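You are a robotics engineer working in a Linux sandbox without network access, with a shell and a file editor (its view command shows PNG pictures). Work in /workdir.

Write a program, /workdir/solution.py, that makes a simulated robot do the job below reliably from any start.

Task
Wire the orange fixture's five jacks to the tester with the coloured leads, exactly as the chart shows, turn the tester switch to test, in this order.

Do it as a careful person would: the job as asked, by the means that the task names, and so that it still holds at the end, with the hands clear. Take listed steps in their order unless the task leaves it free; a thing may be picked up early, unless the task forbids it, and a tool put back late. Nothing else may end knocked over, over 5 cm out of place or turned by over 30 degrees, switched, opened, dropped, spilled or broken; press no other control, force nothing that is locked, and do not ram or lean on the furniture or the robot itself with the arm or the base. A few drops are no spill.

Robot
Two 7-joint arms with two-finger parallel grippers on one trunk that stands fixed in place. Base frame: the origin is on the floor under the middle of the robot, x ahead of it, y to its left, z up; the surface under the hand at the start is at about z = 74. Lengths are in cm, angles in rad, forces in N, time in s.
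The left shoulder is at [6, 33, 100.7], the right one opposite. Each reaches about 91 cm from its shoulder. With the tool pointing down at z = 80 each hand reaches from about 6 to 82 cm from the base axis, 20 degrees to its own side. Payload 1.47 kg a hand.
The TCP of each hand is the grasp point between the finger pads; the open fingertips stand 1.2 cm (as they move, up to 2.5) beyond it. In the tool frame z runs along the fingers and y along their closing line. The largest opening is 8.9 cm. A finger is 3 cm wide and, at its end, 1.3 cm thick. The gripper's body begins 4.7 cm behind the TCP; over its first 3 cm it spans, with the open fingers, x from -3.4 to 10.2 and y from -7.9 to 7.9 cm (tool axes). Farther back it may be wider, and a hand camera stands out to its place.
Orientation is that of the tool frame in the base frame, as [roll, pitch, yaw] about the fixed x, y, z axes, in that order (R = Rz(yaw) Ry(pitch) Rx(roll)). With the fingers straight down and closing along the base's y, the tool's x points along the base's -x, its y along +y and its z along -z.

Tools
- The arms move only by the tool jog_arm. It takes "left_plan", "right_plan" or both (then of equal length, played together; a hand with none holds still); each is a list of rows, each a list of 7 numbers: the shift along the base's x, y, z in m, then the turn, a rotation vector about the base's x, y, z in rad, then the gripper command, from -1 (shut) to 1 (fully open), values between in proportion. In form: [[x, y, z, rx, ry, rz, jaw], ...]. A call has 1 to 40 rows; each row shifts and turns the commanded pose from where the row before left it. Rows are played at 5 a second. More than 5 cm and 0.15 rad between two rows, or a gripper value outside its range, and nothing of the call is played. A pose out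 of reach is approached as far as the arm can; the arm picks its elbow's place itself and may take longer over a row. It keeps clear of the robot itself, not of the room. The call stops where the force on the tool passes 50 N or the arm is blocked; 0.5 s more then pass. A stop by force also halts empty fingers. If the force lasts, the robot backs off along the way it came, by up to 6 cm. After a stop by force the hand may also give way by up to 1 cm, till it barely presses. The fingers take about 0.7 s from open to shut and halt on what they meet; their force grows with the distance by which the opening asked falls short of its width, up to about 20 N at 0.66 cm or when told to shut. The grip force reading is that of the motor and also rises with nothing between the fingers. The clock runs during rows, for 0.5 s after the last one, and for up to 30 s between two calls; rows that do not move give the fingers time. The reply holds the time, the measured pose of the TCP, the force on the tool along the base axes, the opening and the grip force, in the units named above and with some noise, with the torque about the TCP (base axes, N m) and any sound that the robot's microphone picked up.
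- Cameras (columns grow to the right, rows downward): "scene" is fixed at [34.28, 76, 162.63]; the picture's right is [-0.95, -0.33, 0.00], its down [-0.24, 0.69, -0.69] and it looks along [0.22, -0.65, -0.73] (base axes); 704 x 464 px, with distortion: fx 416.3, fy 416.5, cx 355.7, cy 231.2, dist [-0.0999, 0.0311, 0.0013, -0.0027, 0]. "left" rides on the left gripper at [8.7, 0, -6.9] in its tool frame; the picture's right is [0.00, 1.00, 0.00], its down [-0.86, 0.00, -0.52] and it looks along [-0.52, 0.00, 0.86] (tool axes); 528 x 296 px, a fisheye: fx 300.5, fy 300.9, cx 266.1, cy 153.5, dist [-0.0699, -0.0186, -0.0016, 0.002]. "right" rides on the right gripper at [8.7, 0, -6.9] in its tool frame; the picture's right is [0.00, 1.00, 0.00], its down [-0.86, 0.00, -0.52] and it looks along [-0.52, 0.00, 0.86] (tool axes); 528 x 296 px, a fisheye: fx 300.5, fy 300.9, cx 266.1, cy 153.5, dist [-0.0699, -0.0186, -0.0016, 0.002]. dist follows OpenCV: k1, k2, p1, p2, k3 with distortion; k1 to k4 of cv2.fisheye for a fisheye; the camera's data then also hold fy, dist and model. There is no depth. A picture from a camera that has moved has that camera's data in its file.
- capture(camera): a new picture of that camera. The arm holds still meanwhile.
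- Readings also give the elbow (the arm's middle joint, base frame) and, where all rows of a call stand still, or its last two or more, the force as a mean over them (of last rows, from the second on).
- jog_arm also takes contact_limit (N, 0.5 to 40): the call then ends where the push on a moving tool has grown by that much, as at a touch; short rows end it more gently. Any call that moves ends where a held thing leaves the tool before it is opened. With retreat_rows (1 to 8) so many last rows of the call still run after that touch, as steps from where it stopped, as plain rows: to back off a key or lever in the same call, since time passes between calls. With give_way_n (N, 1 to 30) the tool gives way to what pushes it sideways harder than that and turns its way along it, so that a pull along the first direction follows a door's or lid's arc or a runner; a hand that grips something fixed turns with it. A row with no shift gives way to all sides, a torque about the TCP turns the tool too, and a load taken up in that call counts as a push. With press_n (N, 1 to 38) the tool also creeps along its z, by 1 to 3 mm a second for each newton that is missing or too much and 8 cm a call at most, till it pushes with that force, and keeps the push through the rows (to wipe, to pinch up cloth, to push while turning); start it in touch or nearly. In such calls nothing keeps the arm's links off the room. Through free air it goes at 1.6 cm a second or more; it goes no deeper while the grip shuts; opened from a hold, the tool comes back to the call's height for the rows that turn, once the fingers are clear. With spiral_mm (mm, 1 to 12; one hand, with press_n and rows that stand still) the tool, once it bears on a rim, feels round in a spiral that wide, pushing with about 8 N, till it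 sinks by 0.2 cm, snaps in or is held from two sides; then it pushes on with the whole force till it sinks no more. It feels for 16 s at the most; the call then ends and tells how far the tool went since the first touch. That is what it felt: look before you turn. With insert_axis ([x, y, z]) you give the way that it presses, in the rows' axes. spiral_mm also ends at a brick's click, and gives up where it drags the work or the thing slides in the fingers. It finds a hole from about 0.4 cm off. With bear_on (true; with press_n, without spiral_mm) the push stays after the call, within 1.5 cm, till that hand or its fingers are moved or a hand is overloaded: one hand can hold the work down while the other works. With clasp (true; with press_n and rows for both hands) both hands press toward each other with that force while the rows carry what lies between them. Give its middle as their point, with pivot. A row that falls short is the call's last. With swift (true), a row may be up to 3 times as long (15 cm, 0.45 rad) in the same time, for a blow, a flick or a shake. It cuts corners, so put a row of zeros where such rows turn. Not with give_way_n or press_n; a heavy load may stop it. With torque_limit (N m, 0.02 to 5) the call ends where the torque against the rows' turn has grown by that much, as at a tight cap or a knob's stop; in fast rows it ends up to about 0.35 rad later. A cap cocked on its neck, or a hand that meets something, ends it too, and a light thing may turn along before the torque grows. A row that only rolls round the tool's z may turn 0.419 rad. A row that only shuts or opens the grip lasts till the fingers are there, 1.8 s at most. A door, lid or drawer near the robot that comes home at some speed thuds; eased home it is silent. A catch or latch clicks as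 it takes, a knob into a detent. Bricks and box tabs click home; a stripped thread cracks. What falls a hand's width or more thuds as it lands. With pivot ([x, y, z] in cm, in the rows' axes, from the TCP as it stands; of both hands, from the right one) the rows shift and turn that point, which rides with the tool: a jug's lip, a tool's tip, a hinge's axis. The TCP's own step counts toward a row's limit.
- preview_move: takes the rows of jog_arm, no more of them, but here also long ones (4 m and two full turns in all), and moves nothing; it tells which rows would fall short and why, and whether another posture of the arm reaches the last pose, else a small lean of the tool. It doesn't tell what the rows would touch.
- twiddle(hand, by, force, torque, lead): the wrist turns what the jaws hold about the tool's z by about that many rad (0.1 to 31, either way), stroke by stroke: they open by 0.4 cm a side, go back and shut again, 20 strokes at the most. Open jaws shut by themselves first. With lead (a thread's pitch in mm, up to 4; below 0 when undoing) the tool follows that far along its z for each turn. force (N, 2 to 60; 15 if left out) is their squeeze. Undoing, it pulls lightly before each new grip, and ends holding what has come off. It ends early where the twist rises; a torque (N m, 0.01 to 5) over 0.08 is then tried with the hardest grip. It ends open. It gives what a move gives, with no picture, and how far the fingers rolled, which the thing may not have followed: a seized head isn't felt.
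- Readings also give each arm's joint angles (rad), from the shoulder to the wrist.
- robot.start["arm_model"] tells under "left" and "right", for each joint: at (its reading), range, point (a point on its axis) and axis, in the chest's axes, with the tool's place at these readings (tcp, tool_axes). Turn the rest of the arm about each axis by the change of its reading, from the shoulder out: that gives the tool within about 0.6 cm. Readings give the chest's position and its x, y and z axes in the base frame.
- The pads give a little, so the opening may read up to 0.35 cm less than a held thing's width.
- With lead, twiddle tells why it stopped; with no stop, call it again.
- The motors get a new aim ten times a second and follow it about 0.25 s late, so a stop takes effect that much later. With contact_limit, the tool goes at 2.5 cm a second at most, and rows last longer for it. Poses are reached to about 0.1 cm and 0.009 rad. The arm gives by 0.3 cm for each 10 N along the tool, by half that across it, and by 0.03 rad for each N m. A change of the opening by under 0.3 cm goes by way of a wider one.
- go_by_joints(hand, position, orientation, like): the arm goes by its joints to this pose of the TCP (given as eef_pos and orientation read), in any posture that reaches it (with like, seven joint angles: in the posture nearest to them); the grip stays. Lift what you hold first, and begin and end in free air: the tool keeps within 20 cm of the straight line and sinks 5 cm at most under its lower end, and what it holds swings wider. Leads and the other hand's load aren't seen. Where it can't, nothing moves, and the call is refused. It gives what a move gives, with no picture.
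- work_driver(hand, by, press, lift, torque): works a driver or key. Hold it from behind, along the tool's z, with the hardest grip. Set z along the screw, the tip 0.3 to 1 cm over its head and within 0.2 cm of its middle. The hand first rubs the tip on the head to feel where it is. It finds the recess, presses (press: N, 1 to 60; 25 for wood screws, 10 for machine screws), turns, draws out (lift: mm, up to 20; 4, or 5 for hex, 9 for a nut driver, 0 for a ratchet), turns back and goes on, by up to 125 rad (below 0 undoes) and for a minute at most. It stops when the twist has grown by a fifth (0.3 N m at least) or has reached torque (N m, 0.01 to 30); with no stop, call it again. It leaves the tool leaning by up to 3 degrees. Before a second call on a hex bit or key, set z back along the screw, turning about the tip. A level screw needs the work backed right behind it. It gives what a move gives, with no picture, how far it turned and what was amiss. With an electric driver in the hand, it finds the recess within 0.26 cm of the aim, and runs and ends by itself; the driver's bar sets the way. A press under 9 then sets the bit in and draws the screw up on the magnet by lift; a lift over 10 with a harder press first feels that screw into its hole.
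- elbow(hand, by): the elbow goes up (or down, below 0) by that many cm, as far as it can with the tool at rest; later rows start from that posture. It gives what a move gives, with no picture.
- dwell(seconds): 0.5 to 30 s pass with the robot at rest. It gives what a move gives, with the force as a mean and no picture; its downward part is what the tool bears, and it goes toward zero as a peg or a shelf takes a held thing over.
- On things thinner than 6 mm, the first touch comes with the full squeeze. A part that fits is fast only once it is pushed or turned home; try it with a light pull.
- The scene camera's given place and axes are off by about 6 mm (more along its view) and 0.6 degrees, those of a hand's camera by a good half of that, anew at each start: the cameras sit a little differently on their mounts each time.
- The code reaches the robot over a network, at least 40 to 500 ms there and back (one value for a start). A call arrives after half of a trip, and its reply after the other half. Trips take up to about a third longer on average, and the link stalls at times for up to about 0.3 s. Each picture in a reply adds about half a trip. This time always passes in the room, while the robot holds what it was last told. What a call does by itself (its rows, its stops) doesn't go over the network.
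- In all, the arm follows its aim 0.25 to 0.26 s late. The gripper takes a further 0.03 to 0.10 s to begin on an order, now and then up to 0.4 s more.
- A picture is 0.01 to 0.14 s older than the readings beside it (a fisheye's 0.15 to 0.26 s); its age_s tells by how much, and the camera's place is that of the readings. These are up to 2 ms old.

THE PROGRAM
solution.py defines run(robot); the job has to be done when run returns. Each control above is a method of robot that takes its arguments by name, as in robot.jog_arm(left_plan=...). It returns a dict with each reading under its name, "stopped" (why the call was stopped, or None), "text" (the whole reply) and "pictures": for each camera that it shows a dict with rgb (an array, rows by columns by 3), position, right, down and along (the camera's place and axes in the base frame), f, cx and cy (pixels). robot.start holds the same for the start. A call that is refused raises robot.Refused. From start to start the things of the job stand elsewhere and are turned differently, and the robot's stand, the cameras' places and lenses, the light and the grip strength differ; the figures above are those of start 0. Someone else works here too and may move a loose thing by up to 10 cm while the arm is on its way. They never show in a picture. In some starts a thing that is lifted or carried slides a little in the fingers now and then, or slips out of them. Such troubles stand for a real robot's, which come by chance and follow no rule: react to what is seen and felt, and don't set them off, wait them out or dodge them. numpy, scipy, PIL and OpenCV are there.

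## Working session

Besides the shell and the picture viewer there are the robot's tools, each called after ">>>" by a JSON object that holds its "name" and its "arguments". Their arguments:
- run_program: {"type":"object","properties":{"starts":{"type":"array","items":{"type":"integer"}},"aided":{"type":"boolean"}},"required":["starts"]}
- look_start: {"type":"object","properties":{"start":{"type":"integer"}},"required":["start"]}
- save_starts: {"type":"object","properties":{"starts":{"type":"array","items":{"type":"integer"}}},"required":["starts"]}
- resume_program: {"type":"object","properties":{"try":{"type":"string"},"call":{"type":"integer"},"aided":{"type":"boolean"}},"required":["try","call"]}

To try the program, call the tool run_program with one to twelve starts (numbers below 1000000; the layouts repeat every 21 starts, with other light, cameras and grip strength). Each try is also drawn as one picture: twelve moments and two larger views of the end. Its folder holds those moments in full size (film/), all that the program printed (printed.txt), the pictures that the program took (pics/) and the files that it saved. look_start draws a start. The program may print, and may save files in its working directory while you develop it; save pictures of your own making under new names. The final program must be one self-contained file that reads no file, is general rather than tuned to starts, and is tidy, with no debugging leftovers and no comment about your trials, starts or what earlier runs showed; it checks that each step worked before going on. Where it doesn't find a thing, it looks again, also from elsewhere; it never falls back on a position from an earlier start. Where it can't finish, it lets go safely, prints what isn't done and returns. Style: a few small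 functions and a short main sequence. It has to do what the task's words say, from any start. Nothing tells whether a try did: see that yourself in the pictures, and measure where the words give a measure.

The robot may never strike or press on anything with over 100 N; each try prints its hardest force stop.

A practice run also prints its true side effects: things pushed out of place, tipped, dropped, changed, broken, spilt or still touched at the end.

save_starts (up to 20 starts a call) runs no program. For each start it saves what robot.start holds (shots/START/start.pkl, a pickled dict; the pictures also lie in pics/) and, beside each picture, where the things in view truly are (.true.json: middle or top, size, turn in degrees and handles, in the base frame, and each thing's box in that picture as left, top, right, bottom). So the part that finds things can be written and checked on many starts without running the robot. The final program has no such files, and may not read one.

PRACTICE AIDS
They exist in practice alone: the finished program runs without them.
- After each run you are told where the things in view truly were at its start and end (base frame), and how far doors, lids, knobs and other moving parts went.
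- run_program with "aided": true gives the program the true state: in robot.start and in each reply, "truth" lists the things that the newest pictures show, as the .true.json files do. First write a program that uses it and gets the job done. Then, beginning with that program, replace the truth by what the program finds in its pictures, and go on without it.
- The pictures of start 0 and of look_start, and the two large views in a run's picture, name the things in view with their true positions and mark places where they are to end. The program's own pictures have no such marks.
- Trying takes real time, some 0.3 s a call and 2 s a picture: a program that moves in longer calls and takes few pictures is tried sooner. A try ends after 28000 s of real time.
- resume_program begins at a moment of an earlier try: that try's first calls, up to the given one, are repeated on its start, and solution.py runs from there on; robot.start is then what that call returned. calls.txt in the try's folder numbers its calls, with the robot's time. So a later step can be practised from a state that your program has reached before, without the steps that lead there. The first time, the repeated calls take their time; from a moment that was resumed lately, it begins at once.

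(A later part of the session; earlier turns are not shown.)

>>> {"name": "run_program", "arguments": {"starts": [117,118,119,120,121,122,123,124,125,126,127,128]}}

```text
start 117: the program ran to its end; ended at 764 s after 384 calls; force stops 0; side effects: none; picture: runs/035_start117/film.png
truly, at the start (base frame, cm): red test lead middle [52.6, 10.2, 74.2]; red plug middle [52.6, 36.1, 74.6], turned -177.0 degrees; red plug middle [52.6, -15.7, 74.6], turned -2.0 degrees; yellow test lead middle [43.7, 11.5, 74.2]; yellow plug middle [43.0, 37.4, 74.6], turned -178.0 degrees; yellow plug middle [44.5, -14.4, 74.6], turned -8.0 degrees; green test lead middle [62.0, 12.4, 74.2]; green plug middle [62.6, 38.3, 74.6], turned 0.0 degrees; green plug middle [60.8, -13.5, 74.6], turned 175.0 degrees; blue test lead middle [47.9, 10.9, 74.2]; blue plug middle [46.1, 36.7, 74.6], turned 4.0 degrees; blue plug middle [49.6, -14.9, 74.6], turned 3.0 degrees; white test lead middle [61.7, 14.0, 74.3]; white plug middle [57.1, 39.5, 74.6], turned 10.0 degrees; white plug middle [66.6, -11.4, 74.6], turned -170.0 degrees; tester switch middle [72.8, -7.0, 83.7], turned to 0.0 degrees (shut 0.0, open 90.0)
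truly, at the end (base frame, cm): red test lead middle [59.2, 12.1, 79.5]; red plug middle [67.1, 29.4, 79.4], turned -27.0 degrees; red plug middle [66.4, -2.8, 77.8], turned 106.0 degrees; yellow test lead middle [61.1, 6.4, 80.6]; yellow plug middle [67.1, 25.2, 79.4], turned -26.0 degrees; yellow plug middle [66.4, -11.2, 77.8], turned 96.0 degrees; green test lead middle [60.6, 9.5, 78.9]; green plug middle [67.1, 21.0, 79.4], turned 22.0 degrees; green plug middle [66.4, 1.4, 77.8], turned -90.0 degrees; blue test lead middle [60.5, 0.0, 79.6]; blue plug middle [67.1, 16.8, 79.4], turned -28.0 degrees; blue plug middle [66.4, -15.4, 77.8], turned 98.0 degrees; white test lead middle [59.6, 4.3, 77.2]; white plug middle [67.1, 12.6, 79.4], turned -14.0 degrees; white plug middle [66.4, -7.0, 77.8], turned -91.0 degrees; tester switch middle [72.8, -7.0, 83.7], turned to 90.0 degrees (shut 0.0, open 90.0)
truly, parts that move: tester switch turns from 0 (shut) to 90 (open) degrees: 0 at the start, 0 to 90 on the way, 90 at the end
The leads are wired as the chart shows, and the switch is at TEST.

start 118: the program ran to its end; ended at 673 s after 407 calls; force stops 1, the hardest at 61 N; side effects: none; picture: runs/035_start118/film.png
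truly, at the start (base frame, cm): red test lead middle [59.9, 17.5, 74.2]; red plug middle [54.1, 42.6, 74.6], turned 13.0 degrees; red plug middle [65.8, -7.6, 74.6], turned -166.0 degrees; yellow test lead middle [47.1, 14.7, 74.2]; yellow plug middle [43.9, 39.5, 74.6], turned -175.0 degrees; yellow plug middle [50.5, -10.1, 74.6], turned 1.0 degrees; green test lead middle [59.0, 7.3, 74.4]; green plug middle [60.6, 32.9, 74.6], turned 173.0 degrees; green plug middle [60.3, -18.5, 74.6], turned -2.0 degrees; blue test lead middle [46.3, 3.2, 74.3]; blue plug middle [48.6, 28.4, 74.6], turned -171.0 degrees; blue plug middle [44.5, -22.4, 74.6], turned -6.0 degrees; white test lead middle [55.0, 9.8, 74.2]; white plug middle [54.3, 35.7, 74.6], turned 1.0 degrees; white plug middle [55.7, -16.1, 74.6], turned 1.0 degrees; tester switch middle [72.8, -7.0, 83.7], turned to 0.0 degrees (shut 0.0, open 90.0)
truly, at the end (base frame, cm): red test lead middle [59.7, 13.3, 78.8]; red plug middle [67.1, 29.4, 79.4], turned -34.0 degrees; red plug middle [66.4, -2.7, 77.8], turned -93.0 degrees; yellow test lead middle [61.4, 6.6, 80.4]; yellow plug middle [67.1, 25.2, 79.4], turned -31.0 degrees; yellow plug middle [66.4, -11.2, 77.8], turned 94.0 degrees; green test lead middle [58.4, 9.2, 78.3]; green plug middle [67.1, 21.0, 79.4], turned -49.0 degrees; green plug middle [66.4, 1.4, 77.8], turned 91.0 degrees; blue test lead middle [59.9, -0.1, 79.2]; blue plug middle [67.1, 16.8, 79.4], turned -49.0 degrees; blue plug middle [66.4, -15.4, 77.8], turned 92.0 degrees; white test lead middle [57.5, 7.0, 77.2]; white plug middle [67.1, 12.6, 79.5], turned -33.0 degrees; white plug middle [66.4, -7.0, 77.8], turned -96.0 degrees; tester switch middle [72.8, -7.0,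 83.7], turned to 90.0 degrees (shut 0.0, open 90.0)
truly, parts that move: tester switch turns from 0 (shut) to 90 (open) degrees: 0 at the start, 0 to 90 on the way, 90 at the end
Trying again, as the left hand was stopped in row 4 (left hand): the force on the tool passed its limit at 61 N (the readings are from after the stop).
The leads are wired as the chart shows, and the switch is at TEST.

start 119: the program ran to its end; ended at 764 s after 433 calls; force stops 0; side effects: none; picture: runs/035_start119/film.png
truly, at the start (base frame, cm): red test lead middle [60.8, 16.7, 74.2]; red plug middle [56.3, 42.1, 74.6], turned -167.0 degrees; red plug middle [65.8, -8.7, 74.6], turned -167.0 degrees; yellow test lead middle [49.8, 19.2, 74.2]; yellow plug middle [49.0, 45.0, 74.6], turned -179.0 degrees; yellow plug middle [48.2, -6.2, 74.6], turned -14.0 degrees; green test lead middle [62.7, 6.4, 74.3]; green plug middle [60.5, 32.1, 74.6], turned -170.0 degrees; green plug middle [65.3, -19.3, 74.6], turned 5.0 degrees; blue test lead middle [47.5, 4.3, 74.3]; blue plug middle [52.2, 29.1, 74.6], turned -34.0 degrees; blue plug middle [46.8, -21.4, 74.6], turned 177.0 degrees; white test lead middle [52.4, 3.5, 74.2]; white plug middle [54.6, 29.3, 74.6], turned -5.0 degrees; white plug middle [50.1, -22.3, 74.6], turned -42.0 degrees; tester switch middle [72.8, -7.0, 83.7], turned to 0.0 degrees (shut 0.0, open 90.0)
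truly, at the end (base frame, cm): red test lead middle [62.2, 13.3, 78.7]; red plug middle [67.1, 29.4, 79.4], turned -27.0 degrees; red plug middle [66.4, -2.8, 77.8], turned 93.0 degrees; yellow test lead middle [61.1, 6.7, 78.6]; yellow plug middle [67.1, 25.2, 79.4], turned -49.0 degrees; yellow plug middle [66.4, -11.2, 77.8], turned 90.0 degrees; green test lead middle [60.5, 7.2, 78.8]; green plug middle [67.1, 21.0, 79.4], turned 17.0 degrees; green plug middle [66.4, 1.4, 77.8], turned 94.0 degrees; blue test lead middle [59.7, 0.2, 78.0]; blue plug middle [67.1, 16.8, 79.4], turned -28.0 degrees; blue plug middle [66.4, -15.4, 77.8], turned -117.0 degrees; white test lead middle [58.8, 3.5, 77.1]; white plug middle [67.1, 12.6, 79.4], turned -25.0 degrees; white plug middle [66.4, -7.0, 77.8], turned 98.0 degrees; tester switch middle [72.8, -7.0, 83.7], turned to 90.0 degrees (shut 0.0, open 90.0)
truly, parts that move: tester switch turns from 0 (shut) to 90 (open) degrees: 0 at the start, 0 to 90 on the way, 90 at the end
The leads are wired as the chart shows, and the switch is at TEST.

start 120: the program ran to its end; ended at 749 s after 456 calls; force stops 0; side effects: none; picture: runs/035_start120/film.png
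truly, at the start (base frame, cm): red test lead middle [52.8, 3.5, 74.2]; red plug middle [52.3, 29.4, 74.6], turned -176.0 degrees; red plug middle [53.2, -22.4, 74.6], turned 0.0 degrees; yellow test lead middle [44.5, 3.3, 74.2]; yellow plug middle [44.1, 29.2, 74.6], turned 2.0 degrees; yellow plug middle [44.5, -22.6, 74.6], turned -180.0 degrees; green test lead middle [61.9, 10.8, 74.2]; green plug middle [60.7, 36.6, 74.6], turned 2.0 degrees; green plug middle [63.1, -15.1, 74.6], turned -177.0 degrees; blue test lead middle [46.1, 10.8, 74.2]; blue plug middle [44.6, 36.7, 74.6], turned 4.0 degrees; blue plug middle [47.6, -15.0, 74.6], turned 3.0 degrees; white test lead middle [56.1, 11.4, 74.2]; white plug middle [57.3, 37.3, 74.6], turned -4.0 degrees; white plug middle [55.0, -14.5, 74.6], turned -3.0 degrees; tester switch middle [72.8, -7.0, 83.7], turned to 0.0 degrees (shut 0.0, open 90.0)
truly, at the end (base frame, cm): red test lead middle [60.7, 11.9, 80.2]; red plug middle [67.1, 29.4, 79.4], turned 135.0 degrees; red plug middle [66.4, -2.8, 77.8], turned 91.0 degrees; yellow test lead middle [61.0, 6.6, 79.7]; yellow plug middle [67.1, 25.2, 79.4], turned -24.0 degrees; yellow plug middle [66.4, -11.2, 77.8], turned -92.0 degrees; green test lead middle [63.5, 9.7, 80.5]; green plug middle [67.1, 21.0, 79.4], turned -94.0 degrees; green plug middle [66.4, 1.4, 77.8], turned 90.0 degrees; blue test lead middle [60.3, 1.7, 78.2]; blue plug middle [67.1, 16.8, 79.4], turned -11.0 degrees; blue plug middle [66.4, -15.4, 77.8], turned 97.0 degrees; white test lead middle [60.0, 5.1, 76.9]; white plug middle [67.1, 12.6, 79.4], turned -22.0 degrees; white plug middle [66.4, -7.0, 77.8], turned -92.0 degrees; tester switch middle [72.8, -7.0, 83.7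], turned to 90.0 degrees (shut 0.0, open 90.0)
truly, parts that move: tester switch turns from 0 (shut) to 90 (open) degrees: 0 at the start, 0 to 90 on the way, 90 at the end
Trying again, as the fingers did not get down beside the green plug.
The leads are wired as the chart shows, and the switch is at TEST.

start 121: the program ran to its end; ended at 782 s after 424 calls; force stops 0; side effects: none; picture: runs/035_start121/film.png
truly, at the start (base frame, cm): red test lead middle [57.7, 17.6, 74.3]; red plug middle [51.8, 42.7, 74.6], turned -167.0 degrees; red plug middle [64.5, -7.4, 74.7], turned 6.0 degrees; yellow test lead middle [43.9, 4.3, 74.2]; yellow plug middle [43.7, 30.2, 74.6], turned -179.0 degrees; yellow plug middle [44.2, -21.6, 74.6], turned -9.0 degrees; green test lead middle [61.7, 6.0, 74.2]; green plug middle [60.4, 31.9, 74.6], turned 1.0 degrees; green plug middle [62.4, -19.8, 74.6], turned -178.0 degrees; blue test lead middle [49.7, 2.8, 74.2]; blue plug middle [48.0, 28.6, 74.6], turned 3.0 degrees; blue plug middle [51.3, -23.1, 74.6], turned 3.0 degrees; white test lead middle [56.0, 5.1, 74.3]; white plug middle [56.2, 31.0, 74.6], turned 1.0 degrees; white plug middle [55.8, -20.8, 74.6], turned 180.0 degrees; tester switch middle [72.8, -7.0, 83.7], turned to 0.0 degrees (shut 0.0, open 90.0)
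truly, at the end (base frame, cm): red test lead middle [63.6, 12.8, 79.7]; red plug middle [67.1, 29.4, 79.4], turned 14.0 degrees; red plug middle [66.4, -2.8, 77.8], turned -93.0 degrees; yellow test lead middle [61.4, 6.5, 80.0]; yellow plug middle [67.1, 25.2, 79.4], turned -40.0 degrees; yellow plug middle [66.4, -11.2, 77.8], turned 91.0 degrees; green test lead middle [60.9, 8.5, 79.1]; green plug middle [67.1, 21.0, 79.4], turned -49.0 degrees; green plug middle [66.4, 1.4, 77.8], turned 90.0 degrees; blue test lead middle [59.8, 1.2, 77.4]; blue plug middle [67.1, 16.8, 79.4], turned -32.0 degrees; blue plug middle [66.4, -15.4, 77.8], turned 108.0 degrees; white test lead middle [59.7, 3.9, 77.6]; white plug middle [67.1, 12.6, 79.4], turned -6.0 degrees; white plug middle [66.4, -7.0, 77.8], turned -92.0 degrees; tester switch middle [72.8, -7.0, 83.7], turned to 90.0 degrees (shut 0.0, open 90.0)
truly, parts that move: tester switch turns from 0 (shut) to 90 (open) degrees: 0 at the start, 0 to 90 on the way, 90 at the end
The leads are wired as the chart shows, and the switch is at TEST.

start 122: the program ran to its end; ended at 796 s after 471 calls; force stops 0; side effects: none; picture: runs/035_start122/film.png
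truly, at the start (base frame, cm): red test lead middle [51.1, 7.9, 74.3]; red plug middle [51.9, 33.5, 74.6], turned 176.0 degrees; red plug middle [52.7, -17.8, 74.6], turned -1.0 degrees; yellow test lead middle [54.0, 20.4, 74.4]; yellow plug middle [47.5, 45.2, 74.6], turned 11.0 degrees; yellow plug middle [65.5, -2.6, 74.7], turned -132.0 degrees; green test lead middle [61.2, 5.4, 74.2]; green plug middle [60.6, 31.3, 74.6], turned 0.0 degrees; green plug middle [61.8, -20.5, 74.6], turned -178.0 degrees; blue test lead middle [48.3, 7.3, 74.2]; blue plug middle [46.8, 33.0, 74.6], turned 12.0 degrees; blue plug middle [48.0, -18.6, 74.6], turned -2.0 degrees; white test lead middle [57.8, 7.0, 74.2]; white plug middle [57.3, 32.9, 74.6], turned 1.0 degrees; white plug middle [58.0, -18.9, 74.6], turned -2.0 degrees; tester switch middle [72.8, -7.0, 83.7], turned to 0.0 degrees (shut 0.0, open 90.0)
truly, at the end (base frame, cm): red test lead middle [62.5, 12.5, 79.3]; red plug middle [67.1, 29.4, 79.4], turned -5.0 degrees; red plug middle [66.4, -2.8, 77.8], turned 94.0 degrees; yellow test lead middle [61.5, 6.9, 78.4]; yellow plug middle [67.1, 25.2, 79.4], turned -52.0 degrees; yellow plug middle [66.4, -11.2, 77.8], turned 90.0 degrees; green test lead middle [65.3, 6.7, 79.7]; green plug middle [67.1, 21.0, 79.4], turned 85.0 degrees; green plug middle [66.4, 1.4, 77.8], turned -91.0 degrees; blue test lead middle [61.0, 0.0, 79.5]; blue plug middle [67.1, 16.8, 79.4], turned -25.0 degrees; blue plug middle [66.4, -15.4, 77.8], turned -107.0 degrees; white test lead middle [60.8, 4.0, 77.4]; white plug middle [67.1, 12.6, 79.4], turned -27.0 degrees; white plug middle [66.4, -7.0, 77.8], turned 94.0 degrees; tester switch middle [72.8, -7.0, 83.7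], turned to 90.0 degrees (shut 0.0, open 90.0)
truly, parts that move: tester switch turns from 0 (shut) to 90 (open) degrees: 0 at the start, 0 to 90 on the way, 90 at the end
The leads are wired as the chart shows, and the switch is at TEST.

start 123: the program ran to its end; ended at 747 s after 464 calls; force stops 0; side effects: none; picture: runs/035_start123/film.png
truly, at the start (base frame, cm): red test lead middle [57.2, 13.4, 74.3]; red plug middle [60.6, 39.0, 74.6], turned 171.0 degrees; red plug middle [52.0, -11.8, 74.6], turned -9.0 degrees; yellow test lead middle [49.4, 16.0, 74.3]; yellow plug middle [51.5, 41.7, 74.6], turned -4.0 degrees; yellow plug middle [44.1, -9.1, 74.6], turned 170.0 degrees; green test lead middle [60.3, 6.9, 74.7]; green plug middle [63.4, 32.3, 77.3], turned 2.0 degrees; green plug middle [59.5, -18.9, 74.6], turned 180.0 degrees; blue test lead middle [47.3, 12.8, 74.2]; blue plug middle [47.4, 38.3, 74.6], turned -3.0 degrees; blue plug middle [47.2, -12.7, 74.6], turned -180.0 degrees; white test lead middle [55.5, 7.1, 74.2]; white plug middle [54.2, 32.8, 74.6], turned 1.0 degrees; white plug middle [56.7, -18.6, 74.6], turned 1.0 degrees; tester switch middle [72.8, -7.0, 83.7], turned to 0.0 degrees (shut 0.0, open 90.0)
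truly, at the end (base frame, cm): red test lead middle [61.0, 10.7, 79.8]; red plug middle [67.1, 29.4, 79.4], turned -92.0 degrees; red plug middle [66.4, -2.8, 77.8], turned 91.0 degrees; yellow test lead middle [59.9, 6.4, 79.1]; yellow plug middle [67.1, 25.2, 79.4], turned -25.0 degrees; yellow plug middle [66.4, -11.2, 77.8], turned -91.0 degrees; green test lead middle [61.1, 8.1, 78.6]; green plug middle [67.1, 21.0, 79.4], turned 39.0 degrees; green plug middle [66.4, 1.4, 77.8], turned -91.0 degrees; blue test lead middle [59.1, 0.6, 78.8]; blue plug middle [67.1, 16.8, 79.4], turned -25.0 degrees; blue plug middle [66.4, -15.4, 77.8], turned -93.0 degrees; white test lead middle [58.0, 3.4, 77.6]; white plug middle [67.1, 12.6, 79.4], turned -26.0 degrees; white plug middle [66.4, -7.0, 77.8], turned 99.0 degrees; tester switch middle [72.8, -7.0, 83.7], turned to 90.0 degrees (shut 0.0, open 90.0)
truly, parts that move: tester switch turns from 0 (shut) to 90 (open) degrees: 0 at the start, 0 to 90 on the way, 90 at the end
The leads are wired as the chart shows, and the switch is at TEST.

start 124: the program ran to its end; ended at 839 s after 452 calls; force stops 0; side effects: none; picture: runs/035_start124/film.png
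truly, at the start (base frame, cm): red test lead middle [60.6, 15.4, 74.2]; red plug middle [56.7, 40.7, 74.6], turned -171.0 degrees; red plug middle [64.9, -10.0, 74.6], turned -169.0 degrees; yellow test lead middle [42.6, 5.9, 74.2]; yellow plug middle [42.8, 31.8, 74.6], turned -180.0 degrees; yellow plug middle [42.4, -20.0, 74.6], turned -10.0 degrees; green test lead middle [60.8, 7.3, 74.3]; green plug middle [60.7, 33.2, 74.6], turned 0.0 degrees; green plug middle [60.2, -18.5, 74.6], turned 180.0 degrees; blue test lead middle [49.2, 8.5, 74.2]; blue plug middle [48.7, 34.4, 74.6], turned 1.0 degrees; blue plug middle [49.7, -17.4, 74.6], turned 0.0 degrees; white test lead middle [59.2, 2.6, 74.3]; white plug middle [54.6, 28.0, 74.6], turned 11.0 degrees; white plug middle [64.2, -22.7, 74.6], turned -170.0 degrees; tester switch middle [72.8, -7.0, 83.7], turned to 0.0 degrees (shut 0.0, open 90.0)
truly, at the end (base frame, cm): red test lead middle [62.2, 13.1, 78.4]; red plug middle [67.1, 29.4, 79.4], turned -28.0 degrees; red plug middle [66.4, -2.8, 77.8], turned 113.0 degrees; yellow test lead middle [61.6, 6.5, 80.1]; yellow plug middle [67.1, 25.2, 79.4], turned -25.0 degrees; yellow plug middle [66.4, -11.2, 77.8], turned 93.0 degrees; green test lead middle [61.5, 8.7, 79.0]; green plug middle [67.1, 21.0, 79.4], turned 39.0 degrees; green plug middle [66.4, 1.4, 77.8], turned -90.0 degrees; blue test lead middle [61.3, -0.1, 79.4]; blue plug middle [67.1, 16.8, 79.4], turned -29.0 degrees; blue plug middle [66.4, -15.4, 77.8], turned 95.0 degrees; white test lead middle [61.2, 4.2, 77.0]; white plug middle [67.1, 12.6, 79.4], turned -1.0 degrees; white plug middle [66.4, -7.0, 77.8], turned 103.0 degrees; tester switch middle [72.8, -7.0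, 83.7], turned to 90.0 degrees (shut 0.0, open 90.0)
truly, parts that move: tester switch turns from 0 (shut) to 90 (open) degrees: 0 at the start, 0 to 90 on the way, 90 at the end
The leads are wired as the chart shows, and the switch is at TEST.

start 125: the program ran to its end; ended at 1799 s after 1166 calls; force stops 0; side effects: none; picture: runs/035_start125/film.png
truly, at the start (base frame, cm): red test lead middle [50.9, 8.9, 74.3]; red plug middle [51.6, 34.5, 74.6], turned 2.0 degrees; red plug middle [51.7, -16.8, 74.6], turned 178.0 degrees; yellow test lead middle [44.9, 11.4, 74.2]; yellow plug middle [44.2, 37.3, 74.6], turned -178.0 degrees; yellow plug middle [45.7, -14.5, 74.6], turned -10.0 degrees; green test lead middle [60.5, 2.8, 74.2]; green plug middle [60.4, 28.7, 74.6], turned 0.0 degrees; green plug middle [60.6, -23.1, 74.6], turned -179.0 degrees; blue test lead middle [54.0, 16.3, 74.4]; blue plug middle [55.6, 41.4, 74.6], turned 12.0 degrees; blue plug middle [50.7, -8.6, 74.6], turned -172.0 degrees; white test lead middle [50.3, 8.4, 74.6]; white plug middle [46.1, 33.6, 74.6], turned 14.0 degrees; white plug middle [55.4, -16.6, 74.6], turned -168.0 degrees; tester switch middle [72.8, -7.0, 83.7], turned to 0.0 degrees (shut 0.0, open 90.0)
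truly, at the end (base frame, cm): red test lead middle [59.0, 9.1, 77.9]; red plug middle [50.1, 15.0, 74.6], turned 89.0 degrees; red plug middle [66.4, -2.8, 77.8], turned -90.0 degrees; yellow test lead middle [60.1, 6.8, 80.2]; yellow plug middle [67.1, 25.2, 79.4], turned -25.0 degrees; yellow plug middle [66.4, -11.2, 77.8], turned -91.0 degrees; green test lead middle [59.7, 6.4, 78.6]; green plug middle [67.1, 21.0, 79.4], turned -101.0 degrees; green plug middle [66.4, 1.4, 77.8], turned 85.0 degrees; blue test lead middle [59.1, 1.6, 77.8]; blue plug middle [67.1, 16.8, 79.4], turned -31.0 degrees; blue plug middle [66.4, -15.4, 77.8], turned 92.0 degrees; white test lead middle [59.7, 3.9, 80.2]; white plug middle [67.1, 12.6, 79.4], turned 153.0 degrees; white plug middle [66.4, -7.0, 77.8], turned -88.0 degrees; tester switch middle [72.8, -7.0, 83.7], turned to 0.0 degrees (shut 0.0, open 90.0)
truly, parts that move: tester switch turns from 0 (shut) to 90 (open) degrees: 0 at the start, 0 to 0 on the way, 0 at the end
Trying again, as the fingers did not get down beside the red plug.
Trying again, as the fingers did not get down beside the red plug.
Trying again, as the fingers did not get down beside the red plug.
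Trying again, as the fingers did not get down beside the red plug.
Trying again, as the fingers did not get down beside the red plug.
Trying again, as the fingers did not get down beside the red plug.
Trying again, as the fingers did not get down beside the red plug.
Trying again, as the fingers did not get down beside the red plug.
Trying again, as the fingers did not get down beside the red plug.
Trying again, as the fingers did not get down beside the red plug.
Trying again, as the fingers did not get down beside the red plug.
Trying again, as the fingers did not get down beside the red plug.
Trying again, as the fingers did not get down beside the red plug.
Trying again, as the fingers did not get down beside the red plug.
Trying again, as the fingers did not get down beside the red plug.
Trying again, as the fingers did not get down beside the red plug.
Trying again, as the fingers did not get down beside the red plug.
Trying again, as the fingers did not get down beside the red plug.
Trying again, as the fingers did not get down beside the red plug.
Trying again, as the fingers did not get down beside the red plug.
Trying again, as the fingers did not get down beside the red plug.
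Trying again, as the fingers did not get down beside the red plug.
Trying again, as the fingers did not get down beside the red plug.
Trying again, as the fingers did not get down beside the red plug.
Not done: the wiring and the switch, as these leads are not plugged into the fixture: red.

start 126: the program ran to its end; ended at 890 s after 467 calls; force stops 0; side effects: none; picture: runs/035_start126/film.png
truly, at the start (base frame, cm): red test lead middle [59.2, 15.1, 74.4]; red plug middle [61.8, 40.7, 74.6], turned 0.0 degrees; red plug middle [52.1, -9.7, 74.6], turned 158.0 degrees; yellow test lead middle [45.5, 14.7, 74.3]; yellow plug middle [44.3, 40.5, 74.6], turned -178.0 degrees; yellow plug middle [46.6, -11.1, 74.6], turned -5.0 degrees; green test lead middle [59.7, 7.4, 74.2]; green plug middle [60.6, 33.1, 74.6], turned -1.0 degrees; green plug middle [61.4, -18.2, 74.6], turned -179.0 degrees; blue test lead middle [46.3, 4.8, 74.2]; blue plug middle [49.0, 30.2, 74.6], turned -10.0 degrees; blue plug middle [43.6, -20.1, 74.6], turned -171.0 degrees; white test lead middle [55.4, 3.8, 74.2]; white plug middle [55.6, 29.7, 74.6], turned -1.0 degrees; white plug middle [55.3, -22.1, 74.6], turned -1.0 degrees; tester switch middle [72.8, -7.0, 83.7], turned to 0.0 degrees (shut 0.0, open 90.0)
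truly, at the end (base frame, cm): red test lead middle [60.7, 14.0, 79.3]; red plug middle [67.1, 29.4, 79.4], turned -26.0 degrees; red plug middle [66.4, -2.8, 77.8], turned -90.0 degrees; yellow test lead middle [61.0, 6.6, 79.3]; yellow plug middle [67.1, 25.2, 79.4], turned -38.0 degrees; yellow plug middle [66.4, -11.2, 77.8], turned 91.0 degrees; green test lead middle [62.9, 9.2, 80.1]; green plug middle [67.1, 21.0, 79.4], turned 153.0 degrees; green plug middle [66.4, 1.4, 77.8], turned -89.0 degrees; blue test lead middle [60.8, 0.4, 78.8]; blue plug middle [67.1, 16.8, 79.4], turned -28.0 degrees; blue plug middle [66.4, -15.4, 77.8], turned -96.0 degrees; white test lead middle [59.6, 1.3, 78.2]; white plug middle [67.1, 12.6, 79.4], turned -24.0 degrees; white plug middle [66.4, -7.0, 77.8], turned 97.0 degrees; tester switch middle [72.8, -7.0, 83.7], turned to 90.0 degrees (shut 0.0, open 90.0)
truly, parts that move: tester switch turns from 0 (shut) to 90 (open) degrees: 0 at the start, 0 to 90 on the way, 90 at the end
The leads are wired as the chart shows, and the switch is at TEST.

start 127: the program ran to its end; ended at 788 s after 459 calls; force stops 0; side effects: none; picture: runs/035_start127/film.png
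truly, at the start (base frame, cm): red test lead middle [61.4, 16.9, 74.4]; red plug middle [61.6, 42.8, 74.6], turned 0.0 degrees; red plug middle [57.5, -8.3, 74.6], turned 161.0 degrees; yellow test lead middle [49.4, 6.7, 74.2]; yellow plug middle [52.3, 31.8, 74.6], turned -8.0 degrees; yellow plug middle [45.3, -17.4, 74.6], turned -164.0 degrees; green test lead middle [60.5, 4.7, 74.2]; green plug middle [59.1, 30.6, 74.6], turned -151.0 degrees; green plug middle [62.5, -21.1, 74.6], turned 3.0 degrees; blue test lead middle [46.6, 11.6, 74.3]; blue plug middle [46.7, 37.2, 74.6], turned -178.0 degrees; blue plug middle [50.9, -13.1, 74.6], turned 23.0 degrees; white test lead middle [56.1, 8.2, 74.2]; white plug middle [56.1, 34.1, 74.6], turned -1.0 degrees; white plug middle [56.1, -17.7, 74.6], turned 0.0 degrees; tester switch middle [72.8, -7.0, 83.7], turned to 0.0 degrees (shut 0.0, open 90.0)
truly, at the end (base frame, cm): red test lead middle [62.3, 14.2, 78.9]; red plug middle [67.1, 29.4, 79.4], turned -26.0 degrees; red plug middle [66.4, -2.8, 77.8], turned -89.0 degrees; yellow test lead middle [61.2, 6.7, 79.8]; yellow plug middle [67.1, 25.2, 79.4], turned -26.0 degrees; yellow plug middle [66.4, -11.2, 77.8], turned -92.0 degrees; green test lead middle [60.9, 7.2, 79.9]; green plug middle [67.1, 21.0, 79.4], turned 92.0 degrees; green plug middle [66.4, 1.4, 77.8], turned -95.0 degrees; blue test lead middle [59.8, 0.3, 78.3]; blue plug middle [67.1, 16.8, 79.4], turned -35.0 degrees; blue plug middle [66.4, -15.4, 77.8], turned 92.0 degrees; white test lead middle [60.8, 3.4, 79.5]; white plug middle [67.1, 12.6, 79.4], turned -19.0 degrees; white plug middle [66.4, -7.0, 77.8], turned 92.0 degrees; tester switch middle [72.8, -7.0, 83.7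], turned to 90.0 degrees (shut 0.0, open 90.0)
truly, parts that move: tester switch turns from 0 (shut) to 90 (open) degrees: 0 at the start, 0 to 90 on the way, 90 at the end
Trying again, as the red plug did not snap into its jack.
The leads are wired as the chart shows, and the switch is at TEST.

start 128: the program ran to its end; ended at 928 s after 500 calls; force stops 0; side effects: none; picture: runs/035_start128/film.png
truly, at the start (base frame, cm): red test lead middle [52.6, 5.8, 74.2]; red plug middle [52.6, 31.7, 74.6], turned -177.0 degrees; red plug middle [52.6, -20.1, 74.6], turned -2.0 degrees; yellow test lead middle [46.5, 14.9, 74.3]; yellow plug middle [45.2, 40.6, 74.6], turned 2.0 degrees; yellow plug middle [46.8, -10.8, 74.6], turned -178.0 degrees; green test lead middle [59.8, 11.7, 74.2]; green plug middle [59.3, 37.6, 74.6], turned 1.0 degrees; green plug middle [60.4, -14.2, 74.6], turned -178.0 degrees; blue test lead middle [45.9, 6.8, 74.2]; blue plug middle [47.2, 32.4, 74.6], turned 2.0 degrees; blue plug middle [44.5, -19.0, 74.6], turned -4.0 degrees; white test lead middle [56.1, 8.2, 74.2]; white plug middle [56.1, 34.1, 74.6], turned -1.0 degrees; white plug middle [56.1, -17.7, 74.6], turned 0.0 degrees; tester switch middle [72.8, -7.0, 83.7], turned to 0.0 degrees (shut 0.0, open 90.0)
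truly, at the end (base frame, cm): red test lead middle [61.3, 11.4, 79.7]; red plug middle [67.1, 29.4, 79.4], turned 152.0 degrees; red plug middle [66.4, -2.8, 77.8], turned 87.0 degrees; yellow test lead middle [61.6, 6.6, 79.1]; yellow plug middle [67.1, 25.2, 79.4], turned -21.0 degrees; yellow plug middle [66.4, -11.2, 77.8], turned -92.0 degrees; green test lead middle [62.8, 10.1, 80.5]; green plug middle [67.1, 21.0, 79.4], turned 84.0 degrees; green plug middle [66.4, 1.4, 77.8], turned -88.0 degrees; blue test lead middle [60.2, 0.1, 78.5]; blue plug middle [67.1, 16.8, 79.4], turned -28.0 degrees; blue plug middle [66.4, -15.4, 77.8], turned 93.0 degrees; white test lead middle [60.2, 4.3, 77.3]; white plug middle [67.1, 12.6, 79.4], turned -12.0 degrees; white plug middle [66.4, -7.0, 77.8], turned 108.0 degrees; tester switch middle [72.8, -7.0, 83.7], turned to 90.0 degrees (shut 0.0, open 90.0)
truly, parts that move: tester switch turns from 0 (shut) to 90 (open) degrees: 0 at the start, 0 to 90 on the way, 90 at the end
The leads are wired as the chart shows, and the switch is at TEST.
```

```bash
cd /workdir; cat tr.sh seg.sh; ./tr.sh runs/035_start118 | head -70
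```

```text
#!/bin/sh
grep -v '^   [.#>]' runs/$1/dbg.txt | grep -v 'next_step ->\|check_jacks\|heard: snap\|read_chart\|TROUBLE next_step the' | cut -c1-${2:-150}
#!/bin/sh
# seg.sh run t0 t1 : the moves between two times
awk -v a=$2 -v b=$3 '/^   \./{t=$3} {if(t>=a&&t<=b)print}' runs/$1/dbg.txt | sed 's/ q \[[^]]*\]//; s/stopped in row/STOP/; s/([a-z]* hand): //; s/; the commanded.*//; s/the force on the tool changed by as much as was asked/contact/' | cut -c1-${4:-150}grep: runs/runs/035_start118/dbg.txt: No such file or directory
```

```bash
cd /workdir; ./tr.sh runs/035_start125 | cut -c1-200 | sed -n 1,110p
```

```text
grep: runs/runs/035_start125/dbg.txt: No such file or directory
```

```bash
cd /workdir; ./tr.sh 035_start118 | head -70
```

```text
21.2 measure_row -> row [67.13 21.12 78.3 ] -0.02
46.9 measure_row -> row [67.73 -7.03 77.8 ] -0.06
76.6 find_plugs -> green@[60.5, -18.4],-90 red@[66.0, -7.4],-76 white@[55.8, -16.0],-86 yellow@[50.6, -9.9],-89 blue@[44.6, -22.3],-96
85.6 SHIFT tester red@[65.9, -7.4],-77 crowd 0.61
85.6 HOOK tester red@[65.9, -7.4],-77 crowd 0.61
112.5 find_plugs -> green@[60.1, -17.2],-72 red@[59.8, -5.0],-34 white@[55.8, -15.8],-81 yellow@[50.7, -9.9],-89 blue@[44.6, -22.4],-95
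120.7 PLUG_IN tester green@[60.1, -17.0],-70 crowd 0.00
152.1 find_plugs -> red@[59.9, -5.2],-34 white@[55.8, -15.8],-81 yellow@[50.6, -9.9],-90 blue@[44.6, -22.3],-96
160.5 PLUG_IN tester red@[59.8, -5.2],-35 crowd 0.00
191.6 find_plugs -> white@[55.8, -15.7],-81 yellow@[50.6, -9.9],-90 blue@[44.5, -22.4],-97
200.4 PLUG_IN tester white@[55.8, -15.6],-82 crowd 0.00
234.6 find_plugs -> yellow@[50.6, -9.9],-89 blue@[44.5, -22.3],-97
242.3 PLUG_IN tester yellow@[50.5, -9.9],-89 crowd 0.00
273.5 find_plugs -> blue@[44.6, -22.3],-95
281.4 PLUG_IN tester blue@[44.6, -22.3],-95 crowd 0.00
321.9 find_plugs -> white@[54.3, 35.6],91 blue@[48.5, 28.2],91 green@[60.1, 32.3],73 yellow@[44.3, 31.5],100 red@[54.2, 42.6],105
329.1 SHIFT fixture white@[54.2, 35.6],91 crowd 0.59
329.1 free_place -> [50.38 35.13 74.6 ]
333.9 pinch white at 0.0
356.8 find_plugs -> white@[50.3, 35.3],89 blue@[48.5, 28.2],93 green@[59.9, 32.5],62 yellow@[44.3, 31.5],100 red@[54.1, 42.6],104
364.1 PLUG_IN fixture white@[50.3, 35.3],92 crowd 0.00
395.7 find_plugs -> blue@[48.6, 28.1],94
403.4 PLUG_IN fixture blue@[48.6, 28.1],94 crowd 0.00
435.1 find_plugs -> green@[60.7, 31.7],95
442.7 SHIFT fixture green@[60.6, 31.7],95 crowd 0.00
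442.7 HOOK fixture green@[60.6, 31.7],95 crowd 0.00
474.7 find_plugs -> green@[56.9, 27.4],71
482.5 PLUG_IN fixture green@[56.9, 27.5],72 crowd 0.00
517.2 find_plugs -> yellow@[43.6, 24.7],78
525.1 PLUG_IN fixture yellow@[43.6, 24.9],78 crowd 0.00
562.7 find_plugs -> red@[54.2, 39.9],81
569.5 PLUG_IN fixture red@[54.2, 39.7],82 crowd 0.00
613.7 PRESS_AGAIN tester white 
646.8 TURN_SWITCH right row [67.73 -7.03 77.8 ] -0.06 
651.2 find_pointer -> (array([72.93, -6.98, 83.6 ]), np.float64(45.0))
   ! heard: click
668.1 find_pointer -> (array([72.88, -6.98, 83.6 ]), np.float64(-47.0))
```

```bash
cd /workdir; ./tr.sh 035_start125 | sed -n 1,75p; cat cs.py
```

```text
22.4 measure_row -> row [67.14 21.06 78.27] -0.09
51.2 measure_row -> row [67.67 -7.07 77.85] -0.01
84.5 find_plugs -> green@[60.8, -23.2],-89 red@[51.8, -16.8],-93 white@[55.5, -16.6],-78 yellow@[45.8, -14.4],-88 blue@[50.8, -8.5],-81
93.8 PLUG_IN tester green@[60.7, -23.0],-90 crowd 0.00
127.8 find_plugs -> red@[51.8, -16.8],-93 white@[55.5, -16.7],-78 yellow@[45.8, -14.4],-87 blue@[50.7, -8.5],-82
136.3 PLUG_IN tester red@[51.8, -16.7],-91 crowd 0.00
169.8 find_plugs -> white@[55.7, -17.0],-82 yellow@[45.8, -14.4],-87 blue@[51.0, -8.5],-83
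178.6 PLUG_IN tester white@[55.6, -16.9],-82 crowd 0.00
216.7 find_plugs -> yellow@[45.8, -14.5],-87 blue@[51.0, -8.5],-82
225.4 PLUG_IN tester blue@[50.9, -8.5],-82 crowd 0.00
259.4 find_plugs -> yellow@[45.8, -14.4],-89
268.1 PLUG_IN tester yellow@[45.8, -14.4],-87 crowd 0.00
311.2 find_plugs -> white@[45.9, 33.5],106 blue@[54.5, 29.7],80 green@[60.5, 28.4],90 yellow@[44.5, 31.2],97 red@[52.6, 34.4],85
319.6 SHIFT fixture green@[60.5, 28.4],90 crowd 0.00
319.6 HOOK fixture green@[60.5, 28.4],90 crowd 0.00
352.9 find_plugs -> white@[46.1, 33.2],99 blue@[53.9, 26.7],69 green@[60.0, 25.0],54 yellow@[44.7, 29.9],95 red@[52.0, 33.1],77
368.9 SHIFT fixture white@[46.1, 33.2],99 crowd 2.75
368.9 free_place -> [55.9  33.08 74.6 ]
374.3 pinch white at 1.6
401.3 find_plugs -> white@[55.8, 33.3],77 blue:None green@[60.3, 25.3],42 yellow@[44.7, 29.9],96 red@[52.7, 33.4],92
415.3 FETCH fixture blue 
419.2 HOOK fixture blue@[52.3, 22.5],74 3 crowd 1.89
445.8 find_plugs -> white@[54.2, 31.7],51 blue@[51.7, 25.3],45 green@[56.2, 23.9],25 yellow@[44.7, 29.9],95 red@[52.6, 32.5],67
454.4 SHIFT fixture white@[54.2, 31.7],51 crowd 4.55
454.4 free_place -> [48.4  33.58 74.6 ]
458.6 pinch red at 3.1
483.4 find_plugs -> white@[52.0, 31.9],54 blue@[51.7, 25.3],45 green@[56.1, 23.9],26 yellow@[44.7, 29.9],95 red@[48.3, 33.5],90
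491.9 PLUG_IN fixture white@[52.1, 31.9],55 crowd 0.01
532.1 find_plugs -> blue@[51.6, 25.6],57
540.8 SHIFT fixture blue@[51.7, 25.6],58 crowd 0.75
540.8 free_place -> [55.4  18.58 74.6 ]
545.1 pinch blue at 1.6
570.3 find_plugs -> blue@[55.1, 19.8],37
579.6 PLUG_IN fixture blue@[55.1, 19.9],38 crowd 0.00
   ! left hand out of reach, approached as far as the arm can: row 9 (row 9: the arm is stretched; short by 0.9 cm and 0.122 rad)
   ! left hand out of reach, approached as far as the arm can: row 1 (row 1: the arm is stretched; short by 0.9 cm and 0.105 rad)
   ! left hand out of reach, approached as far as the arm can: row 2 (row 2: joint 6 at its end (1 is at the shoulder); short by 0.5 cm and 0.052 rad)
620.8 find_plugs -> green@[56.4, 24.3],30
630.0 PLUG_IN fixture green@[56.4, 24.3],31 crowd 0.00
   ! left hand out of reach, approached as far as the arm can: row 10 (row 10: the arm is stretched; short by 0.6 cm and 0.07 rad)
   ! left hand out of reach, approached as far as the arm can: row 1 (row 1: the arm is stretched; short by 0.8 cm and 0.122 rad)
674.5 find_plugs -> yellow@[44.7, 29.8],93
682.2 PLUG_IN fixture yellow@[44.7, 29.9],94 crowd 0.00
724.1 find_plugs -> red@[59.2, 23.0],163
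733.5 SHIFT fixture red@[59.1, 23.3],169 crowd 0.00
733.5 free_place -> [57.9  18.58 74.6 ]
740.9 pinch red at 0.0
778.1 find_plugs -> red@[57.6, 17.8],172
787.0 SHIFT fixture red@[57.5, 18.1],-177 crowd 0.00
787.0 free_place -> [51.9  18.08 74.6 ]
794.4 pinch red at -1.6
832.2 find_plugs -> red@[50.3, 15.0],179
849.9 PLUG_IN fixture red@[50.3, 15.0],178 crowd 0.00
   ! left hand out of reach, approached as far as the arm can: row 1 (row 1: joint 5, 6 at its end (1 is at the shoulder); short by 0.1 cm and 0.105 r
   ! left hand out of reach, approached as far as the arm can: row 1 (row 1: joint 5, 6 at its end (1 is at the shoulder); short by 0.9 cm and 0.105 r
   ! left hand out of reach, approached as far as the arm can: row 20 (row 20: joint 5, 6 at its end (1 is at the shoulder); short by 0.4 cm and 0.035
   ! left hand out of reach, approached as far as the arm can: row 3 (row 3: joint 5, 6 at its end (1 is at the shoulder); short by 0.4 cm and 0.035 r
   ! left hand out of reach, approached as far as the arm can: row 1 (row 1: joint 5, 6 at its end (1 is at the shoulder); short by 0.4 cm and 0.035 r
   ! left hand out of reach, approached as far as the arm can: row 1 (row 1: joint 5, 6 at its end (1 is at the shoulder); short by 0.3 cm and 0.035 r
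   ! left hand out of reach, approached as far as the arm can: row 1 (row 1: joint 5, 6 at its end (1 is at the shoulder); short by 0.3 cm and 0.017 r
870.8 TROUBLE plug_in the fingers did not get down beside the red plug
   ! left hand out of reach, approached as far as the arm can: row 1 (row 1: joint 5, 6 at its end (1 is at the shoulder); short by 1.5 cm and 0.017 r
   ! left hand out of reach, approached as far as the arm can: row 1 (row 1: joint 5, 6 at its end (1 is at the shoulder); short by 2.2 cm and 0.035 r
   ! left hand out of reach, approached as far as the arm can: row 9 (row 9: joint 6, 7 at its end (1 is at the shoulder); short by 0.9 cm and 0.122 r
   ! left hand out of reach, approached as far as the arm can: row 1 (row 1: joint 6, 7 at its end (1 is at the shoulder); short by 1.3 cm and 0.122 r
   ! left hand out of reach, approached as far as the arm can: row 1 (row 1: joint 6, 7 at its end (1 is at the shoulder); short by 1.4 cm and 0.122 r
   ! left hand out of reach, approached as far as the arm can: row 1 (row 1: joint 6, 7 at its end (1 is at the shoulder); short by 1.1 cm and 0.122 r
   ! left hand out of reach, approached as far as the arm can: row 1 (row 1: joint 6, 7 at its end (1 is at the shoulder); short by 2.0 cm and 0.105 r
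891.3 find_plugs -> red@[50.4, 15.0],177
   ! left hand out of reach, approached as far as the arm can: row 1 (row 1: joint 6, 7 at its end (1 is at the shoulder); short by 1.6 cm and 0.122 r
896.8 PLUG_IN fixture red@[50.3, 15.0],178 crowd 0.00
   ! left hand out of reach, approached as far as the arm can: row 7 (row 7: joint 6 at its end (1 is at the shoulder); short by 0.3 cm and 0.087 rad)
   ! left hand out of reach, approached as far as the arm can: row 1 (row 1: joint 6 at its end (1 is at the shoulder); short by 1.1 cm and 0.087 rad)
   ! left hand out of reach, approached as far as the arm can: row 2 (row 2: joint 5, 6 at its end (1 is at the shoulder); short by 0.5 cm and 0.035 r
   ! left hand out of reach, approached as far as the arm can: row 6 (row 6: joint 5, 6 at its end (1 is at the shoulder); short by 0.3 cm and 0.017 r
"""cs.py run t [t...] : close surveys just before these times"""
from lab import *
def close(run,t):
    L=log('runs/'+run); rows=rows_of(L)
    l=[l for l in L if l['tag']=='next_step' and l['time']<=t+0.01][-1]
    v=view_of(l); return Survey(v,rows,v.position,10,12),rows
if __name__=='__main__':
    import sys
    ims=[]
    for a in sys.argv[1:]:
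        run,t=a.split('@'); S,_=close(run,float(t))
        ims+=[np.vstack([S.rgb[::-1,::-1],paint(S)])]
    save('a',ims,len(ims),1.3)
```

```bash
cd /workdir; ./seg.sh 035_start118 555 645 220
```

```text
   . l 555.1 [58.42 25.23 94.97] y150 t-10 F [-0.1  0.4 -0.2] w 8.88 
   . l 556.2 [58.44 25.2  94.95] y150 t-10 F [0.5 0.5 0.5] w 8.88 
   # 72 check_jacks
   . l 557.9 [55.26 13.09 95.1 ] y150 t-10 F [ 0.4  0.6 -0.5] w 8.88 
   . l 559.0 [55.23 13.12 95.1 ] y150 t-10 F [-0.6 -0.2 -0.3] w 8.88 
   # 73 check_jacks
   . l 561.6 [60.07 30.45 94.82] y120 t-10 F [ 0.2 -0.1  0.8] w 8.88 
   . l 562.7 [60.06 30.48 94.79] y120 t-10 F [-0.7 -0.7 -0.3] w 8.88 
   # 74 check_jacks
553.1 check_jacks fixture white:0.15 blue:0.10 green:0.05 yellow:0.05 red:None
   . l 565.0 [ 53.15  30.28 101.93] y90 t31 F [-0.4 -0.8  0. ] w 8.88 
   . l 566.1 [ 53.16  30.24 101.9 ] y90 t31 F [ 0.   0.3 -0.2] w 8.88 
   # 75 find_plugs
562.7 find_plugs -> red@[54.2, 39.9],81
   . l 568.4 [53.75 36.06 89.09] y82 t31 F [-0.2 -0.5 -0.2] w 8.88 
   . l 569.5 [53.76 36.04 89.12] y82 t31 F [ 0.4 -0.7  0.2] w 8.88 
   # 76 next_step
569.5 PLUG_IN fixture red@[54.2, 39.7],82 crowd 0.00
   . l 571.0 [54.03 38.16 85.9 ] y82 t45 F [-0.8 -0.3  0.4] w 1.96 
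   . l 574.4 [53.89 38.05 79.08] y82 t45 F [-0.3  0.4  0.1] w 1.96 
   . l 576.0 [54.11 38.09 76.86] y82 t45 F [ 0.4  0.2 -0.9] w 1.96 
   . l 577.2 [54.1  38.09 76.88] y83 t45 F [-0.2  0.   0.3] w 1.26 
   . l 578.0 [54.21 38.16 79.45] y83 t45 F [0.3 1.  0.2] w 1.26 
   . l 579.2 [53.84 35.23 86.37] y82 t45 F [ 0.2  0.2 -0.2] w 1.26 
   . l 583.0 [65.28 30.84 86.64] y142 t-45 F [ 0.6 -1.1 -0.2] w 1.26 
   . l 584.4 [65.26 30.93 84.53] y142 t-45 F [ 0.4  0.1 -0.3] w 1.26 
   . l 585.9 [65.37 30.87 83.09] y142 t-45 F [-0.2 -0.9  0.6] w 1.26 
   . l 590.5 [65.32 30.89 80.97] y141 t-49 F [ 0.5 -0.3  0.3] w 1.26 STOP 5 it sank and bears again, or is held from two sides
   ! heard: snap
   . l 594.5 [65.33 30.86 80.95] y141 t-49 F [-1.2  1.1  1.5] w 1.26 STOP 15 contact
   > pushed from 1.48: depth 1.48 askew -0.35 side -0.02 tilt -49 snap
   . l 595.6 [65.32 30.88 80.92] y141 t-49 F [-0.8  0.4  0. ] w 2.6 
   . l 596.8 [61.6  33.71 85.  ] y141 t-49 F [0.7 0.  0.5] w 2.6 
   . l 597.8 [61.48 33.65 88.51] y141 t-49 F [ 0.1 -0.5 -0.9] w 2.6 
   . l 600.0 [58.71 25.16 94.77] y150 t-10 F [-0.3 -0.2  0.7] w 8.86 
   . l 601.1 [58.72 25.11 94.78] y150 t-10 F [ 0.1  0.1 -0.9] w 8.86 
   # 78 check_jacks
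   . l 602.7 [55.52 13.32 94.88] y150 t-10 F [-0.1 -0.2 -0.4] w 8.86 
   . l 603.8 [55.54 13.32 94.86] y150 t-10 F [ 0.6  0.8 -0.5] w 8.86 
   # 79 check_jacks
   . l 606.4 [60.08 30.56 94.88] y120 t-10 F [ 0.4 -0.8 -0.6] w 8.86 
   . l 607.5 [60.07 30.58 94.92] y120 t-10 F [ 0.6  0.7 -0.8] w 8.86 
   # 80 check_jacks
597.8 check_jacks fixture white:0.15 blue:0.05 green:0.10 yellow:0.05 red:0.10
   . l 609.6 [ 40.11  36.   102.92] y120 t10 F [-0.2 -0.6 -0.8] w 8.86 
   . r 612.6 [54.42 -7.15 88.84] y-0 t45 F [-0.4  0.6  1.1] w 8.86 
   . r 613.7 [54.42 -7.18 88.8 ] y-0 t45 F [-0.3  0.6  0.7] w 8.86 
   # 81 check_jacks
609.6 check_jacks tester green:-0.05 red:0.00 white:0.15 yellow:0.00 blue:-0.05
613.7 PRESS_AGAIN tester white 
   . r 616.3 [62.67 -7.   88.79] y0 t15 F [-0.5  0.9  0.3] w 2.36 
   . r 620.7 [64.81 -6.95 80.12] y0 t15 F [0.  0.9 0.2] w 2.36 
   . r 621.9 [64.8  -6.95 80.12] y0 t15 F [-0.3 -1.   0.1] w 1.25 
   . r 624.9 [65.01 -6.92 80.12] y0 t14 F [-0.5 -0.8 -0.2] w 1.25 STOP 12 contact
   . r 626.1 [65.04 -6.89 80.13] y0 t15 F [-0.2  0.3 -0.3] w 2.61 
   . r 627.2 [63.37 -6.86 85.96] y0 t15 F [-1.1 -0.4 -0.1] w 2.61 
   . r 628.2 [63.37 -6.82 89.34] y0 t15 F [0.3 0.3 0.9] w 2.61 
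   . r 630.0 [54.29 -7.07 88.67] y0 t45 F [0.2 0.6 0.1] w 8.86 
   . r 631.1 [54.33 -7.02 88.67] y0 t45 F [ 0.4  1.4 -0.1] w 8.86 
   # 83 check_jacks
628.2 check_jacks tester green:-0.05 red:0.00 white:0.00 yellow:-0.05 blue:-0.05
   . r 632.1 [54.27 -7.07 89.72] y0 t45 F [-0.7  0.2  0.6] w 8.86 
   . r 634.7 [ 39.89 -36.09 102.84] y0 t10 F [-0.2  0.3  0.5] w 8.86 
   . l 637.1 [58.79 25.18 94.9 ] y150 t-10 F [ 0.1 -1.1  0.7] w 8.86 
   . l 638.2 [58.72 25.2  94.87] y150 t-10 F [-1.2 -0.2  0.4] w 8.86 
   # 84 check_jacks
   . l 639.8 [55.81 13.15 95.15] y150 t-10 F [ 0.5  0.5 -1.1] w 8.86 
   . l 640.9 [55.78 13.09 95.15] y150 t-10 F [0.  0.2 0.7] w 8.86 
   # 85 check_jacks
   . l 643.5 [59.93 30.57 94.98] y120 t-10 F [ 0.5 -0.3  0.4] w 8.86 
   . l 644.6 [59.94 30.61 94.98] y120 t-10 F [-0.3 -0.3 -0.2] w 8.86 
   # 86 check_jacks
634.7 check_jacks fixture white:0.15 blue:0.10 green:0.10 yellow:0.05 red:0.10
```

```bash
cd /workdir; python3 cs.py 035_start125@733.5 035_start125@787.0 035_start125@849.9; cat lab.py
```

```text
import glob,pickle,numpy as np,cv2
np.set_printoptions(precision=2,suppress=True,linewidth=170)
for f in sorted(glob.glob('/workdir/src/*.py')): exec(open(f).read())
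RUNS=['runs/011_start4']+['runs/012_start%d'%i for i in (6,7,9,12,14,16,17,18)]
def log(run): return [l for f in sorted(glob.glob(run+'/log*.pkl')) for l in pickle.load(open(f,'rb'))]
def views(run,tag,hand=None,mount=np.zeros(6)): return [View(l['picture'],mount) for l in log(run) if l['tag']==tag and (hand is None or l['hand']==hand)]
def save(name,ims,cols=1,scale=1):
    ims=[np.clip(np.asarray(i,float),0,255).astype(np.uint8) for i in ims]
    ims=[cv2.cvtColor(i,cv2.COLOR_GRAY2RGB) if i.ndim==2 else i for i in ims]
    H=max(i.shape[0] for i in ims); W=max(i.shape[1] for i in ims)
    ims=[np.pad(i,((0,H-i.shape[0]+2),(0,W-i.shape[1]+2),(0,0))) for i in ims]
    while len(ims)%cols: ims.append(np.zeros_like(ims[0]))
    im=np.vstack([np.hstack(ims[i:i+cols]) for i in range(0,len(ims),cols)])
    cv2.imwrite('/workdir/v/'+name+'.png',cv2.resize(im,None,fx=scale,fy=scale,interpolation=cv2.INTER_CUBIC if scale>1 else cv2.INTER_AREA)[...,::-1])
X,Y=np.eye(3)[:2]
def rows_of(L): return [Row(l['upright'],l['middle'],l['yaw'],l['pitch']) for l in L if l['tag']=='row']
def view_of(l): return View(l['picture'],l['mount'])
def paint(S):
    k=S.taken[...,None]*np.array([90,90,90.])
    for c,col in zip(COLOURS,((255,0,0),(255,255,0),(0,255,0),(0,0,255),(255,255,255))): k[S.leads[c]>0]=col
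    k[S.thick>0]=0.6*k[S.thick>0]+np.array([100,0,100])
    return k[::-1,::-1]
```

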